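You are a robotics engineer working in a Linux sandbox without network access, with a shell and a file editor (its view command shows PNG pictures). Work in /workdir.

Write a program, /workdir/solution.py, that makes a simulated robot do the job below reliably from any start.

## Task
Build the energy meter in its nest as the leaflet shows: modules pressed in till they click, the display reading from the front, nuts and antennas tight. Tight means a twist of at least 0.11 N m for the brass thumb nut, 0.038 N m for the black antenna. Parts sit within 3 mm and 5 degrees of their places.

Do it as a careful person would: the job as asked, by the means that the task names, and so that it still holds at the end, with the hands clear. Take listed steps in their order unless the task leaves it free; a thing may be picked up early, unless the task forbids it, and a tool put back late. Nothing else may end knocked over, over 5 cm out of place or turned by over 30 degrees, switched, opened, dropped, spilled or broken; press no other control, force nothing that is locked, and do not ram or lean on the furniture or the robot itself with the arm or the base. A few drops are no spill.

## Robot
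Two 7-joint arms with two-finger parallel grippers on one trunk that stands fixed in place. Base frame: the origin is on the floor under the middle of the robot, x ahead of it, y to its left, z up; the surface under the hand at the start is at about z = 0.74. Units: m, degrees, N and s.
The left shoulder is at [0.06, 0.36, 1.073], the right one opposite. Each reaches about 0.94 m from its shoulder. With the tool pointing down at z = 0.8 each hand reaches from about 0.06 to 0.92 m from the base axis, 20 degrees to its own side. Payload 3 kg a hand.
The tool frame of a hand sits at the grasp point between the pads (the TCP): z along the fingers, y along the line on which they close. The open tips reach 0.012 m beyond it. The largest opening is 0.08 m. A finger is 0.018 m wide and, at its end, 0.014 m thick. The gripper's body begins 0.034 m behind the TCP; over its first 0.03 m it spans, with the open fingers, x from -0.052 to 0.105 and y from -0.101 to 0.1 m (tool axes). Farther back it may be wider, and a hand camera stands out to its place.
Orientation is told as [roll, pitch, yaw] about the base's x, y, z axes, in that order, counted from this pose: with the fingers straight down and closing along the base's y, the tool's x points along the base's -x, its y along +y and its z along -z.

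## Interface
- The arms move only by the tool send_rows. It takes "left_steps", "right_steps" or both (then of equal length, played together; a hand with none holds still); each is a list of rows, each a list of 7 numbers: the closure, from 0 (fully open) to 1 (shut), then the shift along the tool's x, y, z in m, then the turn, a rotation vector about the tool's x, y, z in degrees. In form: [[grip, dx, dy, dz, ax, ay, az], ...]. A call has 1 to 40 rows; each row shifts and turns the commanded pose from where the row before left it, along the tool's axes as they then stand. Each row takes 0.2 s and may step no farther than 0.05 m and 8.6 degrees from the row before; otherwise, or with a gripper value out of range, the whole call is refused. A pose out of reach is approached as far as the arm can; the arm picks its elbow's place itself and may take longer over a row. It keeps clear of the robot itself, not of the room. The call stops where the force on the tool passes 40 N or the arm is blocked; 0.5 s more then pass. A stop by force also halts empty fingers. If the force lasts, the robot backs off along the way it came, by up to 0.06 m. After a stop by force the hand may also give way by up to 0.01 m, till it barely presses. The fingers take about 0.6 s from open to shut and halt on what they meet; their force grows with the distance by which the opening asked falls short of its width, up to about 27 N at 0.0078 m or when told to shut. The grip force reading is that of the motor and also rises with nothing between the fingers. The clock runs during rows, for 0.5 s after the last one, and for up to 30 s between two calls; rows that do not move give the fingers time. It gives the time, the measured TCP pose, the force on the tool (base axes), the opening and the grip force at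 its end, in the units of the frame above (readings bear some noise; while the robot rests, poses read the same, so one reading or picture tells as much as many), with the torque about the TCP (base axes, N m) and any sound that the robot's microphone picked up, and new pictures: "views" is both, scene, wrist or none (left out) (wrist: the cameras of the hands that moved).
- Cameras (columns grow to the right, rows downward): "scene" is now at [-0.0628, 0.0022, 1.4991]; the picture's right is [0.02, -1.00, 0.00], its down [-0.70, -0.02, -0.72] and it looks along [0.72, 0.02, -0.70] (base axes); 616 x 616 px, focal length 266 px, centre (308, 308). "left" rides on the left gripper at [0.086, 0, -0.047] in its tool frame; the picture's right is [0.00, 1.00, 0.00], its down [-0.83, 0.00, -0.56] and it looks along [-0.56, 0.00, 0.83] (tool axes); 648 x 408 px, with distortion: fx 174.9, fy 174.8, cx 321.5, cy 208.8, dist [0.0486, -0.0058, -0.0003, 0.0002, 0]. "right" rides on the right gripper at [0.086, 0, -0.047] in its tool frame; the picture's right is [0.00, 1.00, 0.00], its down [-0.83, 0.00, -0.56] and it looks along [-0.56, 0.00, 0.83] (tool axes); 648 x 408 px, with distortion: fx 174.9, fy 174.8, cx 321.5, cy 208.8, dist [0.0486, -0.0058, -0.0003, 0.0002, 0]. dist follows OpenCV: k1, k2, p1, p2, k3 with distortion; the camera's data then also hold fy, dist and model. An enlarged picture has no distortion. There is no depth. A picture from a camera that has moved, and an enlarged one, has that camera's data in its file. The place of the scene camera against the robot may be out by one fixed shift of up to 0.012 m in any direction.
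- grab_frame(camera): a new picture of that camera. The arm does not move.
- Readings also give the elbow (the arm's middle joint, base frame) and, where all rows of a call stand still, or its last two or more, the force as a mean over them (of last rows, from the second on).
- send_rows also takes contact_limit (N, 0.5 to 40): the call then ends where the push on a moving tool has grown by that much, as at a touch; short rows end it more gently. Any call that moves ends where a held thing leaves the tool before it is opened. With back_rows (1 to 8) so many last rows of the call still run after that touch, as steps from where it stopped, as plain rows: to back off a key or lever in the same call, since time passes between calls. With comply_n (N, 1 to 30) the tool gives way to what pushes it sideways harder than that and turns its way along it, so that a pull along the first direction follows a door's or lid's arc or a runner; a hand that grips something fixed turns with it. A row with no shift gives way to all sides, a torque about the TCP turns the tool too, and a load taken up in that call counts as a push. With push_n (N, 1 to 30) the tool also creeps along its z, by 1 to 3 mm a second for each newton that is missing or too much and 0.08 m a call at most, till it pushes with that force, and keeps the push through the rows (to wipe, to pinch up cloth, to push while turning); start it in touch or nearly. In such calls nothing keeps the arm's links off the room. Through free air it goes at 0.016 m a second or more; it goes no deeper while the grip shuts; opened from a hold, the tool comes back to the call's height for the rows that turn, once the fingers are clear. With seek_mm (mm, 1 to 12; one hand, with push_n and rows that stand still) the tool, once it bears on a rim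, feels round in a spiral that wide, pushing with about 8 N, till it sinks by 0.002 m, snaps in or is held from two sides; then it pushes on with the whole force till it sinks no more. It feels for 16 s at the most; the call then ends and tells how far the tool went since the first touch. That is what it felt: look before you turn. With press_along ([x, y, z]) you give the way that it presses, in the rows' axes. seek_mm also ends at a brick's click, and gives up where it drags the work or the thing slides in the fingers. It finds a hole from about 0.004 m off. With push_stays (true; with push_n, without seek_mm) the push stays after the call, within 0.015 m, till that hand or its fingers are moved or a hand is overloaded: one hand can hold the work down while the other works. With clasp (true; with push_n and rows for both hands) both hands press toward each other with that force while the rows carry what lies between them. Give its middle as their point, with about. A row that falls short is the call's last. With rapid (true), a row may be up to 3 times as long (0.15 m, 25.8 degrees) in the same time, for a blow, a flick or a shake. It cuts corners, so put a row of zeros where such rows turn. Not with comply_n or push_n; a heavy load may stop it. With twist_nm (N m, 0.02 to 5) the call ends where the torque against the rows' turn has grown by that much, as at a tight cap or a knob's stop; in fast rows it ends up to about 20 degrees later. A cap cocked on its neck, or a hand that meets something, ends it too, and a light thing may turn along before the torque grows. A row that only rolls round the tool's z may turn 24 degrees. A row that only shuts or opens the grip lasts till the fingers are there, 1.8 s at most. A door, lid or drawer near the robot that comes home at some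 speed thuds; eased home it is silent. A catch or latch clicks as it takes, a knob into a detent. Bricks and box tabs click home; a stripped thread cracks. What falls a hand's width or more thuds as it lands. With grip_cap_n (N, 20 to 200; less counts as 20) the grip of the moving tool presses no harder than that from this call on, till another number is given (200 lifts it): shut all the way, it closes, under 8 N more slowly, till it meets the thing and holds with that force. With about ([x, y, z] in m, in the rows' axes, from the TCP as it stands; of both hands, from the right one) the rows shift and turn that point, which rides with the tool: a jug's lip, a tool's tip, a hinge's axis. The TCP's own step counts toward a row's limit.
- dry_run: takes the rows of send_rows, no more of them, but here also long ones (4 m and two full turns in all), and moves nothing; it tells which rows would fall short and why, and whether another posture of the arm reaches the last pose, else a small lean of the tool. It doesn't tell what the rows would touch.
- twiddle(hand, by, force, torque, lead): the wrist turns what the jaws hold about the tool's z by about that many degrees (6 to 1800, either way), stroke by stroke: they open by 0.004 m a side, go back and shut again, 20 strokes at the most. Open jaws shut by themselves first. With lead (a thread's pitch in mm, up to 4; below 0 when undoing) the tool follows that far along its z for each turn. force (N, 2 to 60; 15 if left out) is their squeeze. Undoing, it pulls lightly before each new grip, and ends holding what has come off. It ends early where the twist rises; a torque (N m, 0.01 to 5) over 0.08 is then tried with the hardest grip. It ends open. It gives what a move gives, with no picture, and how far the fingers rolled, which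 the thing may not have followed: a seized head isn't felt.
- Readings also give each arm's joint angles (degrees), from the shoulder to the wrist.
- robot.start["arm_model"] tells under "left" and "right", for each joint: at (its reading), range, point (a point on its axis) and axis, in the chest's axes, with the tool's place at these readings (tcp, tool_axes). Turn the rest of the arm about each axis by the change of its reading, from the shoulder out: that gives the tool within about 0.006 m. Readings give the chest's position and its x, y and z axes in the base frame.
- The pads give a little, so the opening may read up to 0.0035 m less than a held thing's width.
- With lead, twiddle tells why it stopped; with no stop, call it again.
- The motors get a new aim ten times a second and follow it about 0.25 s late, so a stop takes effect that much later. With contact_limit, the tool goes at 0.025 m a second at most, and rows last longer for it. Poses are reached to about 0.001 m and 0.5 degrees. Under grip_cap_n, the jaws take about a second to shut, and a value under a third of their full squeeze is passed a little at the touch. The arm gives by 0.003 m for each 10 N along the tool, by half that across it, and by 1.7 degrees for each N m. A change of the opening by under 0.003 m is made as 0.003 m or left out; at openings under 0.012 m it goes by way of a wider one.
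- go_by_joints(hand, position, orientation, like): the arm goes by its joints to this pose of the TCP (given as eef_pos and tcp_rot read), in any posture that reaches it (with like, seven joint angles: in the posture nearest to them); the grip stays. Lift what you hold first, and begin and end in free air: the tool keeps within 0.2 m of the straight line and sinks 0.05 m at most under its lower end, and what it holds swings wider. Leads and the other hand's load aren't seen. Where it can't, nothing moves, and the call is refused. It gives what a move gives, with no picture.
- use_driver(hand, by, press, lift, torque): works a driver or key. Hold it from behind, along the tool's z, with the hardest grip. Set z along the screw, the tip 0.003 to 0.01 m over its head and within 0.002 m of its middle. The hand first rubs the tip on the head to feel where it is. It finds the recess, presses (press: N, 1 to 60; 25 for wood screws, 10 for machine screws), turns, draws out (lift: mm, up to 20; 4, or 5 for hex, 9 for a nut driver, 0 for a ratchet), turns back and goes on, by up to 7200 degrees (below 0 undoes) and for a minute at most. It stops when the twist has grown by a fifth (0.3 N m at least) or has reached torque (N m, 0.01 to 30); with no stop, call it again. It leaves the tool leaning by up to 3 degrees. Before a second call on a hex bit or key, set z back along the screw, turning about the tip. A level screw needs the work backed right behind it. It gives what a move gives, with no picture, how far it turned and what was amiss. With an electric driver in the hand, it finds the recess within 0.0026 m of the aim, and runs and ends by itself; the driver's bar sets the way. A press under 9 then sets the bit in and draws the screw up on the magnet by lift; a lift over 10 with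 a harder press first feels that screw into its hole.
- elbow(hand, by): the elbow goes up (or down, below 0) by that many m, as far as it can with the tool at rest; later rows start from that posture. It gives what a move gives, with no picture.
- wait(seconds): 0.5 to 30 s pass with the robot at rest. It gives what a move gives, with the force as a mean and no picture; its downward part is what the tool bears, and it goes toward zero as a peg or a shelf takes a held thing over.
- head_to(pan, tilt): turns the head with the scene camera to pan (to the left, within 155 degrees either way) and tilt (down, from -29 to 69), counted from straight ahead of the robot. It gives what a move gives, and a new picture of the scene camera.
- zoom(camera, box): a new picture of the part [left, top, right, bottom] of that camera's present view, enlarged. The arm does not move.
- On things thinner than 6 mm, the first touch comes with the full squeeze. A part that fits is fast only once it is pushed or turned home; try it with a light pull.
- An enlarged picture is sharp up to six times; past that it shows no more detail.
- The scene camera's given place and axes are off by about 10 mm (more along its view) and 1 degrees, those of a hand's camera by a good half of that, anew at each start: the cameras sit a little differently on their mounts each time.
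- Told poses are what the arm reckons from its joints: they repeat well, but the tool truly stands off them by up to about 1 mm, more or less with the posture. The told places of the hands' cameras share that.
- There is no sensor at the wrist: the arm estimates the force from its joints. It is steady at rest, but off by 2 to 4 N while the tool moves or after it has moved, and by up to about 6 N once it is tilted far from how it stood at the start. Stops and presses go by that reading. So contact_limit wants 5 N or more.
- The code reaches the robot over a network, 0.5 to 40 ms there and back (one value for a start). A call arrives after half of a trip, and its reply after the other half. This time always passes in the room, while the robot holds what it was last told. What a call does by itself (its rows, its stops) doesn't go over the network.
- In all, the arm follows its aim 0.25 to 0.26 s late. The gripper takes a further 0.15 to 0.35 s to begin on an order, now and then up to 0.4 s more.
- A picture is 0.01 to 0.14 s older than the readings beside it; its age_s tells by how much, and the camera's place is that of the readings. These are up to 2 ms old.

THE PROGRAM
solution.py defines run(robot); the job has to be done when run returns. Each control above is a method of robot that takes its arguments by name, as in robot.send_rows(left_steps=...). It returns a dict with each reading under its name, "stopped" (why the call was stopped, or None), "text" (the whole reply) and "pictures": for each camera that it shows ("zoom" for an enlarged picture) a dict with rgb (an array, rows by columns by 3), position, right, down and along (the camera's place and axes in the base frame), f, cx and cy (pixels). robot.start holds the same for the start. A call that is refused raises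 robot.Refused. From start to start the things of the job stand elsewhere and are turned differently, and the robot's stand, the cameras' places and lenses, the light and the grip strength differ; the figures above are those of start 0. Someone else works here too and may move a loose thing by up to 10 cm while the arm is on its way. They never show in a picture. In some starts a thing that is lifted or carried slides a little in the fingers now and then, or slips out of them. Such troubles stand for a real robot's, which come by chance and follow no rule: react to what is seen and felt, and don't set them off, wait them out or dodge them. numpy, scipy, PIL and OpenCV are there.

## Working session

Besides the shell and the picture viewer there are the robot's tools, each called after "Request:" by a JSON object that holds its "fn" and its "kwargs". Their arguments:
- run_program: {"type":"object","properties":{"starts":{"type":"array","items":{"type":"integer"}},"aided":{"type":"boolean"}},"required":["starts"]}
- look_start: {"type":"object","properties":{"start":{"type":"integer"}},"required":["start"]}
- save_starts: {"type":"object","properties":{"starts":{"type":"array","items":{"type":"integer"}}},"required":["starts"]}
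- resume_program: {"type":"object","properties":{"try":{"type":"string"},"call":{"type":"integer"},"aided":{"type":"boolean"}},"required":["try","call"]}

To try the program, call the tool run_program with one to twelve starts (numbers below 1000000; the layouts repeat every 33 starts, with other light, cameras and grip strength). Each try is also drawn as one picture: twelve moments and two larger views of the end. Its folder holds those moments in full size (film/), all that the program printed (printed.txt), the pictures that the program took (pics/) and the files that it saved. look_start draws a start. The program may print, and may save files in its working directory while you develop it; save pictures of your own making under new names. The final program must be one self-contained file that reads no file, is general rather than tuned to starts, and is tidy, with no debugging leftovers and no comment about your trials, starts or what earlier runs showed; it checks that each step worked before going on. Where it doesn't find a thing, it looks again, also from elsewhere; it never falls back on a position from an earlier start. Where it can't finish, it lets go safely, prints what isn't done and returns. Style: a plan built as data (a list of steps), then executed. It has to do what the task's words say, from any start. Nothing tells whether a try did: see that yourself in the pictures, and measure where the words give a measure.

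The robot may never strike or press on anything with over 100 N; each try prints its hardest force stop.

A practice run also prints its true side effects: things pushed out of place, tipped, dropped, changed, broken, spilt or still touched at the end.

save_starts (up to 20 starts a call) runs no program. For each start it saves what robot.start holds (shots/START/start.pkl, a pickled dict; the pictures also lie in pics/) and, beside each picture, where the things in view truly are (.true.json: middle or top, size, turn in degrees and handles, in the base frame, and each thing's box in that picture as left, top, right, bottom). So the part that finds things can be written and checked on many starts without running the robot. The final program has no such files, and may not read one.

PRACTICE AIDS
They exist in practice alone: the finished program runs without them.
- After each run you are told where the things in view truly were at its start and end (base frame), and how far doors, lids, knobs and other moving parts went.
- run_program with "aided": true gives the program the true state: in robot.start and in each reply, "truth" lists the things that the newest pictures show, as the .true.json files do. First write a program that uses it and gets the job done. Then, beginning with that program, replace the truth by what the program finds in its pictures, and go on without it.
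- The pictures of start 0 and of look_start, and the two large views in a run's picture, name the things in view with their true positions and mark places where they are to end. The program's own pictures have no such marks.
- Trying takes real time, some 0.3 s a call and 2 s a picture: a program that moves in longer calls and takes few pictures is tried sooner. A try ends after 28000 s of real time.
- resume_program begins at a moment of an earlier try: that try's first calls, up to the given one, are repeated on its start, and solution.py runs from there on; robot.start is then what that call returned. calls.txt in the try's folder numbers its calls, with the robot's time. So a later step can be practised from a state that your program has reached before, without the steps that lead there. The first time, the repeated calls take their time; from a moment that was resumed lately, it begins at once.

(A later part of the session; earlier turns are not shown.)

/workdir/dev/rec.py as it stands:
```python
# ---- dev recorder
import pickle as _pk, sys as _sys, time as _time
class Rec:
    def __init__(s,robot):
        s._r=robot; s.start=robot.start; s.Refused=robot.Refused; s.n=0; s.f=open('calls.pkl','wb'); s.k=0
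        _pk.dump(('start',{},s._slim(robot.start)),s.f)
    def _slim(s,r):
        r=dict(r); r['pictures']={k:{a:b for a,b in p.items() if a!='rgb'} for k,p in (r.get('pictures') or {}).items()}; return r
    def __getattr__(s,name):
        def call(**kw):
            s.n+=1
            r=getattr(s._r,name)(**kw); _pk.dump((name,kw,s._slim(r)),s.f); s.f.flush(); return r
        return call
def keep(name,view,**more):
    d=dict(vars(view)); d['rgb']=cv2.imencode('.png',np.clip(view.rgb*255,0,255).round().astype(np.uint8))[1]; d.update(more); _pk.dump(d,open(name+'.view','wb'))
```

View /tmp/m1.png

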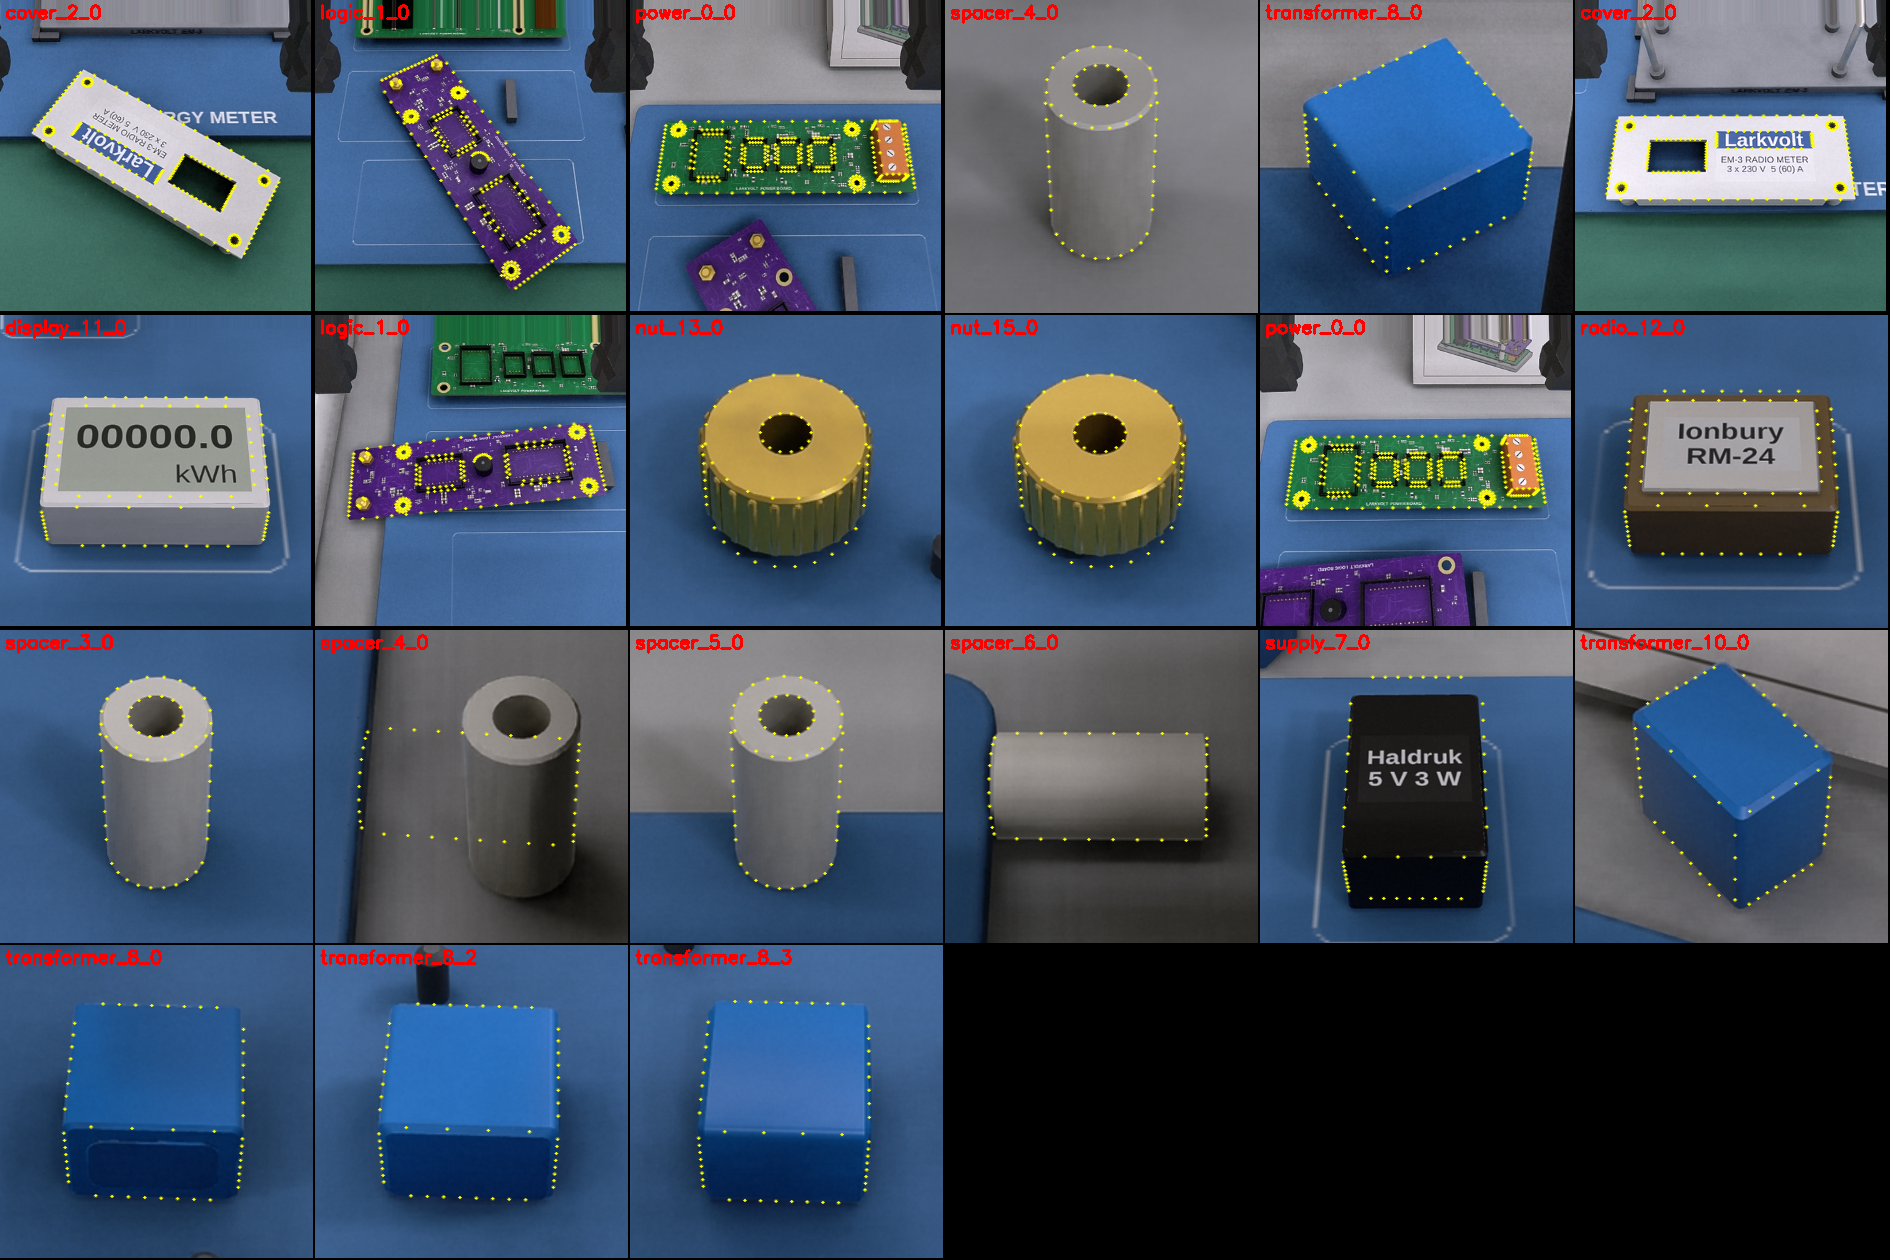

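View /tmp/m.png

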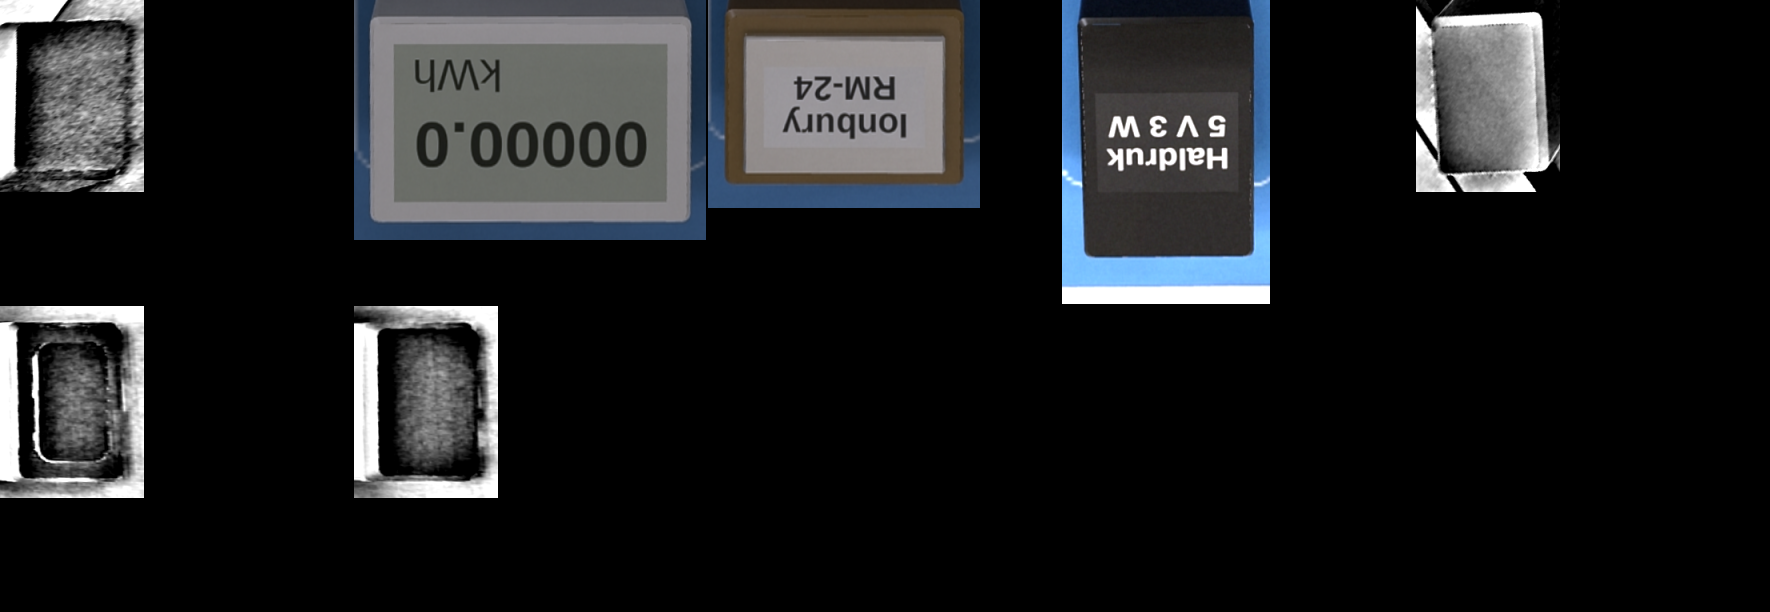

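```bash
cd /workdir/dev; ls -la . src runs; wc -l src/*.py; cat build.sh
```

```text
.:
total 180
drwxr-xr-x 3 agent agent  4096 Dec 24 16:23 .
drwxr-xr-x 7 agent agent  4096 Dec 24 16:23 ..
-rw-r--r-- 1 agent agent  1614 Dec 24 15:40 ba.py
-rw-r--r-- 1 agent agent   889 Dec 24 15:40 ba0.pkl
-rw-r--r-- 1 agent agent  1685 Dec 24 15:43 ba2.py
-rw-r--r-- 1 agent agent   889 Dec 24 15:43 ba_tmp.pkl
-rw-r--r-- 1 agent agent  2457 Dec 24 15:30 base0.py
-rwxr-xr-x 1 agent agent   279 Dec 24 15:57 build.sh
-rw-r--r-- 1 agent agent  3053 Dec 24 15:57 d_collect.py
-rw-r--r-- 1 agent agent   933 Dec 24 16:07 d_reach.py
-rw-r--r-- 1 agent agent  1532 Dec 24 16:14 dv.py
-rw-r--r-- 1 agent agent  3869 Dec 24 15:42 ef.py
-rw-r--r-- 1 agent agent   366 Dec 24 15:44 fq.pkl
-rw-r--r-- 1 agent agent  1794 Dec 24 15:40 geo.py
-rw-r--r-- 1 agent agent  1071 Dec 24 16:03 lay.py
-rw-r--r-- 1 agent agent 49224 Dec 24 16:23 lib.py
-rw-r--r-- 1 agent agent  1181 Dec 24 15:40 m1.py
-rw-r--r-- 1 agent agent   355 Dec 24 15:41 m2.py
-rw-r--r-- 1 agent agent   599 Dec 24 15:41 m3.py
-rw-r--r-- 1 agent agent  1967 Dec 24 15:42 m4.py
-rw-r--r-- 1 agent agent   940 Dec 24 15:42 m5.py
-rw-r--r-- 1 agent agent   813 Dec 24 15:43 m6.py
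-rw-r--r-- 1 agent agent  1024 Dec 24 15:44 m7.py
-rw-r--r-- 1 agent agent  1068 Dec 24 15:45 m8.py
-rw-r--r-- 1 agent agent   837 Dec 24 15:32 mont.py
-rwxr-xr-x 1 agent agent    83 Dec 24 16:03 p
-rw-r--r-- 1 agent agent   802 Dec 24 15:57 rec.py
drwxr-xr-x 2 agent agent  4096 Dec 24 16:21 src
-rw-r--r-- 1 agent agent  1657 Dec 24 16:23 t_close.py
-rw-r--r-- 1 agent agent  1087 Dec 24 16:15 t_col.py
-rw-r--r-- 1 agent agent  2418 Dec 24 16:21 t_plan.py
-rw-r--r-- 1 agent agent  1432 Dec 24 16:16 t_survey.py

src:
total 68
drwxr-xr-x 2 agent agent  4096 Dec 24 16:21 .
drwxr-xr-x 3 agent agent  4096 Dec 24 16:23 ..
-rw-r--r-- 1 agent agent  2366 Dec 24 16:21 10_frames.py
-rw-r--r-- 1 agent agent  1937 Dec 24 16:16 15_solids.py
-rw-r--r-- 1 agent agent 10774 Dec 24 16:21 20_pictures.py
-rw-r--r-- 1 agent agent 10518 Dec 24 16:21 30_arm.py
-rw-r--r-- 1 agent agent  6924 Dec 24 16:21 40_parts.py
-rw-r--r-- 1 agent agent  1605 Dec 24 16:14 45_bench.py
-rw-r--r-- 1 agent agent  7237 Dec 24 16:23 50_finding.py
-rw-r--r-- 1 agent agent  7863 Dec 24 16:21 60_planning.py
   91 src/10_frames.py
   41 src/15_solids.py
  224 src/20_pictures.py
  205 src/30_arm.py
  136 src/40_parts.py
   35 src/45_bench.py
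  137 src/50_finding.py
  146 src/60_planning.py
 1015 total
#!/bin/bash
# usage: build.sh [driver.py]  -> /workdir/solution.py and dev/lib.py
cd /workdir/dev; cat src/*.py > lib.py
if [ -n "$1" ]; then cat lib.py rec.py "$1" > ../solution.py; else cp lib.py ../solution.py; fi
python3 -m py_compile ../solution.py && rm -rf ../__pycache__ls: cannot access 'runs': No such file or directory
```

```bash
cd /workdir/dev; cat src/00*.py src/10_frames.py src/15_solids.py src/20_pictures.py
```

```text
import itertools
from dataclasses import dataclass, field, replace
from functools import cache, cached_property

import cv2
import numpy as np
from scipy import ndimage
from scipy.spatial.transform import Rotation


class Trouble(Exception):
    """A step did not go as planned; it may be tried again."""


# ---------------------------------------------------------------- frames

def shift(x=0.0, y=0.0, z=0.0):
    pose = np.eye(4)
    pose[:3, 3] = x, y, z
    return pose


def spin(vector):
    """The turn about a rotation vector given in degrees."""
    pose = np.eye(4)
    pose[:3, :3] = cv2.Rodrigues(np.radians(np.asarray(vector, float)))[0]
    return pose


def turn(axis, degrees):
    return spin(np.eye(3)["xyz".index(axis)] * degrees)


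def inv(pose):
    out = np.eye(4)
    out[:3, :3] = pose[:3, :3].T
    out[:3, 3] = -pose[:3, :3].T @ pose[:3, 3]
    return out


def apply(pose, points):
    return np.asarray(points, float) @ pose[:3, :3].T + pose[:3, 3]


def unit(vector):
    return vector / (np.linalg.norm(vector, axis=-1, keepdims=True) + 1e-12)


def wrap(degrees, period=360.0):
    return (degrees + period / 2) % period - period / 2


def rotvec(pose):
    return np.degrees(Rotation.from_matrix(pose[:3, :3]).as_rotvec())


def apart(a, b):
    """Distance and angle between two poses."""
    return np.linalg.norm(a[:3, 3] - b[:3, 3]), np.linalg.norm(rotvec(inv(a) @ b))


def angle(u, v):
    return np.degrees(np.arccos(np.clip(unit(np.asarray(u, float)) @ unit(np.asarray(v, float)), -1, 1)))


def heading(pose):
    return np.degrees(np.arctan2(pose[1, 0], pose[0, 0]))


def nudged(pose, x, axes=np.eye(4)):
    """The pose shifted by x[:3] and turned about its origin by x[3:], both along the given axes."""
    out = spin(axes[:3, :3] @ x[3:6]) @ pose
    out[:3, 3] = pose[:3, 3] + axes[:3, :3] @ x[:3]
    return out


UP = np.array([0.0, 0.0, 1.0])
DOWN = np.diag([-1.0, 1.0, -1.0, 1.0])


def tool_pose(at, yaw=0.0, pitch=0.0, roll=0.0):
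    """A pose of the tool; a positive pitch lifts its camera side."""
    return shift(*at) @ turn("z", yaw) @ DOWN @ turn("y", pitch) @ turn("x", roll)


def tool_angles(pose):
    """Yaw, pitch and roll as tool_pose takes them."""
    yaw, pitch, roll = Rotation.from_matrix(DOWN[:3, :3] @ pose[:3, :3]).as_euler("ZYX", degrees=True)
    return np.array([-yaw, pitch, roll])


# ---------------------------------------------------------------- solids
# A box is a 4 x 4 matrix that maps the cube from -1 to 1 onto it; a solid is an array of boxes.

FAR = 30.0


def box(x, y, z):
    """A box from its three ranges; a single number stands for as much to either side."""
    low, high = np.array([r if np.ndim(r) else (-r, r) for r in (x, y, z)], float).T
    return shift(*(low + high) / 2) @ np.diag([*(high - low) / 2, 1])


def corners(solid):
    cube = np.array(list(itertools.product((-1, 1), (-1, 1), (-1, 1), (1,))))
    return (np.reshape(solid, (-1, 4, 4)) @ cube.T).transpose(0, 2, 1).reshape(-1, 4)[:, :3]


def clearance(solids, obstacles):
    """For each of the solids, how far it stays from the obstacles at least; zero or less where they meet."""
    reach, extent = np.abs(solids[..., :3, :3]).sum(-1), np.abs(obstacles[:, :3, :3]).sum(-1)
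    loose = (np.abs(solids[:, :, None, :3, 3] - obstacles[:, :3, 3]) - reach[:, :, None] - extent).max(-1)
    i, j, k = np.nonzero(loose < FAR)
    a, b = solids[i, j, :3], obstacles[k, :3]
    u, v = unit(a[..., :3].transpose(0, 2, 1)), unit(b[..., :3].transpose(0, 2, 1))
    axes = np.concatenate([u, v, unit(np.cross(u[:, :, None], v[:, None]).reshape(-1, 9, 3))], 1)
    gaps = np.abs(axes @ (a - b)[..., 3:])[..., 0] - np.abs(axes @ a[..., :3]).sum(-1) - np.abs(axes @ b[..., :3]).sum(-1)
    out = np.full(len(solids), FAR)
    np.minimum.at(out, i, gaps.max(1, initial=-FAR))
    return out


def hidden(points, eye, solid):
    """Which of the points the solid hides from the eye."""
    into = np.linalg.inv(solid)[:, :3]
    start = (into @ np.r_[eye, 1])[:, :, None]
    way = into[..., :3] @ (points - eye).T + 1e-9
    a, b = (-1 - start) / way, (1 - start) / way
    enter, leave = np.minimum(a, b).max(1), np.maximum(a, b).min(1)
    return ((enter < leave) & (enter < 1 - 1 / np.linalg.norm(points - eye, axis=1)) & (leave > 0)).any(0)


# ---------------------------------------------------------------- edges of shapes
# Edges are arrays of samples; each row holds a point and the edge's direction there.

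def line(a, b, count=10, margin=0.1):
    a, b = np.asarray(a, float), np.asarray(b, float)
    out = np.empty((count, 6))
    out[:, :3] = a + (b - a) * (margin + (1 - 2 * margin) * np.arange(count)[:, None] / (count - 1))
    out[:, 3:] = unit(b - a)
    return out


def arc(centre, radius, count=16, middle=0.0, half=np.pi):
    a = middle + half * ((np.arange(count) + 0.5) * 2 / count - 1)
    cos, sin, zero = np.cos(a), np.sin(a), 0 * a
    return np.array([radius * cos, radius * sin, zero, -sin, cos, zero]).T + [*centre, 0, 0, 0]


def rim(centre, radius, eye, near, count=10, half=1.3):
    """The part of a level circle that lies toward the eye, or away from it."""
    toward = np.arctan2(eye[1] - centre[1], eye[0] - centre[0])
    return arc(centre, radius, count, toward + (0 if near else np.pi), half)


def flanks(centre, radius, low, high, eye, count=8):
    """The two outlines of an upright cylinder."""
    toward = np.arctan2(eye[1] - centre[1], eye[0] - centre[0])
    distance = np.hypot(eye[0] - centre[0], eye[1] - centre[1])
    if distance < 2 * radius:
        return np.empty((0, 6))
    feet = [(centre[0] + radius * np.cos(a), centre[1] + radius * np.sin(a))
            for a in toward + np.arccos(radius / distance) * np.array([-1, 1])]
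    return np.vstack([line((*foot, low), (*foot, high), count) for foot in feet])


def oblong(centre, half_x, half_y, count=10, margin=0.12):
    ends = np.asarray(centre, float) + np.array([[-1, -1, 0], [1, -1, 0], [1, 1, 0], [-1, 1, 0]]) * [half_x, half_y, 0]
    return np.vstack([line(ends[i - 1], ends[i], count, margin) for i in range(4)])


def walls(centre, half, low, high, eye, inside=False, count=8):
    """The outline of four upright walls, seen from outside them or through their opening."""
    out = []
    for axis, side in itertools.product((0, 1), (-1, 1)):
        facing = side * (eye[axis] - centre[axis]) > half[axis]
        middle = np.array([*centre, high if facing == inside else low], float)
        middle[axis] += side * half[axis]
        along = np.eye(3)[1 - axis] * half[1 - axis]
        out.append(line(middle - along, middle + along, count, 0.22))
    return np.vstack(out)


def block(centre, half, eye, rounding=0.5, count=8):
    """The outline of a block with rounded edges, and more sparsely the edges within that outline."""
    out, eye, half = [np.empty((0, 6))], eye - centre, np.asarray(half, float)
    for k, s, t in itertools.product(range(3), (-1, 1), (-1, 1)):
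        i, j = (k + 1) % 3, (k + 2) % 3
        u, v = s * eye[i] - half[i], t * eye[j] - half[j]
        if max(u, v) > 0:
            inner = min(u, v) > 0
            outward = unit(np.array([1.0, 1.0]) if inner else np.abs([v, u]))
            ends = np.zeros((2, 3))
            ends[:, [i, j]] = (half[[i, j]] - rounding * (1 - outward)) * [s, t]
            ends[:, k] = -half[k], half[k]
            out.append(line(*(ends + centre), count // 2 if inner else count, 0.16))
    return np.vstack(out)


def tube(radius, bore, half, eye, rounding=0.3):
    """The edges of an upright tube about the origin."""
    out = [flanks((0, 0), radius, -half, half, eye)]
    for side in (-1, 1):
        end = (0, 0, side * (half - rounding / 2))
        if side * eye[2] > half + 0.2 * np.hypot(*eye[:2]):
            out += [arc(end, radius - rounding / 2, 20), arc((0, 0, side * half), bore, 14)]
        elif np.hypot(*eye[:2]) > 2 * radius:
            out.append(rim(end, radius - rounding / 2, eye, near=True))
    return np.vstack(out)


def placed(pose, edges):
    return np.hstack([apply(pose, edges[:, :3]), edges[:, 3:] @ pose[:3, :3].T])


# ---------------------------------------------------------------- pictures

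@dataclass
class View:
    """A picture with its camera's pose, the solid that may hide things in it, and the tool's pose for a hand's camera."""
    rgb: np.ndarray
    pose: np.ndarray
    f: float
    centre: np.ndarray
    screen: np.ndarray = field(default_factory=lambda: np.empty((0, 4, 4)))
    tool: np.ndarray = None

    @property
    def eye(self):
        return self.pose[:3, 3]

    @cached_property
    def tones(self):
        return cv2.GaussianBlur(np.sqrt(self.rgb * 255), (0, 0), 0.8)

    def pixels(self, points):
        q = (np.asarray(points, float) - self.eye) @ self.pose[:3, :3]
        return self.centre + self.f * q[..., :2] / np.maximum(q[..., 2:], 1.0)

    def rays(self, pixels):
        flat = (np.asarray(pixels, float) - self.centre) / self.f
        return np.concatenate([flat, np.ones_like(flat[..., :1])], -1) @ self.pose[:3, :3].T

    def at_height(self, pixels, z):
        rays = self.rays(pixels)
        return self.eye + rays * ((z - self.eye[2]) / np.minimum(rays[..., 2], -1e-3))[..., None]

    def shows(self, points):
        pixels = self.pixels(points)
        inside = np.all((pixels >= 3) & (pixels < np.array(self.rgb.shape[1::-1]) - 4), axis=-1)
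        return inside & ~hidden(points, self.eye, self.screen)

    def scale(self, point):
        """Pixels for each millimetre at a point."""
        return self.f / max((point - self.eye) @ self.pose[:3, 2], 20.0)

    def aimed_at(self, point, half, grain):
        """The picture as a camera in the same place would take it of the point: half mm round it, grain mm to a pixel."""
        along = unit(point - self.eye)
        right = unit(np.cross(self.pose[:3, 1], along))
        pose = self.pose.copy()
        pose[:3, :3] = np.array([right, np.cross(along, right), along]).T
        size = int(half / grain)
        out = View(None, pose, np.linalg.norm(point - self.eye) / grain, np.full(2, float(size)), self.screen, self.tool)
        grid = np.stack(np.meshgrid(*2 * [np.arange(2 * size + 1)]), -1)
        shrink = self.scale(point) * grain
        rgb = cv2.GaussianBlur(self.rgb, (0, 0), 0.4 * shrink) if shrink > 2 else self.rgb
        out.rgb = sample(rgb, self.pixels(self.eye + 100 * out.rays(grid)))
        return out


def sample(image, pixels):
    grid = np.asarray(pixels, np.float32)
    count = grid.size // 2
    rows = np.resize(grid, (count // 256 + 1, 256, 2))
    values = cv2.remap(image, rows, None, cv2.INTER_LINEAR, borderMode=cv2.BORDER_REPLICATE)
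    return values.reshape(rows.size // 2, -1)[:count].reshape(grid.shape[:-1] + image.shape[2:])


def edge_normals(view, edges):
    pixels = view.pixels(edges[:, :3])
    along = unit(view.pixels(edges[:, :3] + 0.01 * edges[:, 3:]) - pixels)
    return pixels, along[:, ::-1] * [1, -1]


def edge_maps(view, bins=8):
    """For each direction, how clearly an edge runs across it at each pixel or right beside it, from 0 to 1."""
    dx, dy = (cv2.Sobel(view.tones, -1, *order, scale=1 / 8) for order in ((1, 0), (0, 1)))
    xx, xy, yy = (dx * dx).sum(2), (dx * dy).sum(2), (dy * dy).sum(2)
    energy = xx + yy + 1e-6
    strength = energy / (energy + 0.02 + 4 * np.median(energy))
    return np.array([cv2.GaussianBlur(strength * ((np.cos(a) ** 2 * xx + np.sin(2 * a) * xy + np.sin(a) ** 2 * yy) / energy) ** 4,
                                      (0, 0), 0.5) for a in np.arange(bins) * np.pi / bins], np.float32)


def edge_support(view, candidates, blur=3.0):
    """For each set of edges, how strongly the blurred picture's edges run along it."""
    tones = cv2.GaussianBlur(view.tones, (0, 0), blur)
    pixels, normals = edge_normals(view, candidates.reshape(-1, 6))
    slope = np.linalg.norm(sample(tones, pixels + blur * normals) - sample(tones, pixels - blur * normals), axis=1)
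    return np.minimum(slope, 3.0).reshape(candidates.shape[:2]).mean(1)


def find_edges(tones, pixels, normals, reach):
    """How far along its normal each sample finds an edge in the picture, and whether it does."""
    steps = np.arange(-np.ceil(reach) - 1, np.ceil(reach) + 1.01, 0.5)
    across = pixels[:, None] + steps[None, :, None] * normals[:, None]
    beside = normals[:, None, ::-1] * [-1.5, 1.5]
    profile = sum(sample(tones, across + k * beside) for k in (-1, 0, 1)) / 3
    slope = np.linalg.norm(profile[:, 2:] - profile[:, :-2], axis=2)
    steps = steps[2:-2]
    peak = (slope[:, 1:-1] >= slope[:, 2:]) & (slope[:, 1:-1] > slope[:, :-2])
    score = peak * np.minimum(slope[:, 1:-1], 1.0 + 0.3 * slope[:, 1:-1]) * np.exp(-(steps / reach) ** 2)
    best, row = score.argmax(1), np.arange(len(score))
    a, b, c = (slope[row, best + k] for k in range(3))
    return steps[best] + 0.25 * (a - c) / np.minimum(a - 2 * b + c, -1e-6), score.max(1) > 0.1


@dataclass
class Fit:
    """A pose, and the share of its edges that the pictures bear out."""
    pose: np.ndarray
    share: float


def fit_pose(views, edges_in, prior, spread, reaches, axes=np.eye(4), start=None):
    """Fit a thing's pose so that its edges lie on the edges in the pictures.

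    edges_in(view, pose) gives the edges in the thing's own frame. spread says how far the pose may be from
    the prior, in mm and degrees along the axes; reaches says how far, in mm, each round looks for the edges.
    """
    spread, pose, frame = np.asarray(spread, float), prior if start is None else start, axes[:3, :3]
    for reach in reaches:
        rows, looked = [], 0
        for view in views:
            edges = placed(pose, edges_in(view, pose))
            window = float(np.clip(reach * view.scale(edges[:, :3].mean(0)), 1.5, 30))
            edges = edges[view.shows(edges[:, :3])]
            points, (pixels, normals) = edges[:, :3], edge_normals(view, edges)
            offsets, found = find_edges(view.tones, pixels, normals, window)
            push = np.stack([((view.pixels(points + 1e-3 * e) - pixels) * normals).sum(1) / 1e-3 for e in np.eye(3)], 1)
            twist = np.radians(np.cross(points - pose[:3, 3], push))
            rows.append(np.c_[push @ frame, twist @ frame, offsets, np.full(len(points), window)][found])
            looked += len(points)
        slope, miss, window = np.split(np.vstack(rows), [6, 7], axis=1)
        miss, window, step = miss[:, 0], window[:, 0], np.zeros(6)
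        off = np.r_[(pose[:3, 3] - prior[:3, 3]) @ frame, rotvec(pose @ inv(prior)) @ frame]
        for narrowing in np.geomspace(0.6, 0.25, 6):
            width = narrowing * window
            weight = 1 / (1 + ((miss - slope @ step) / width) ** 2) ** 2 / np.maximum(1.0, width) ** 2 / 4
            normal = slope.T @ (slope * weight[:, None]) + np.diag(spread ** -2)
            step = np.linalg.solve(normal, slope.T @ (weight * miss) - off / spread ** 2)
        pose = nudged(pose, step, axes)
    return Fit(pose, np.sum(np.abs(miss - slope @ step) < 0.6 * window) / max(looked, 16))

cat: 'src/00*.py': No such file or directory
```

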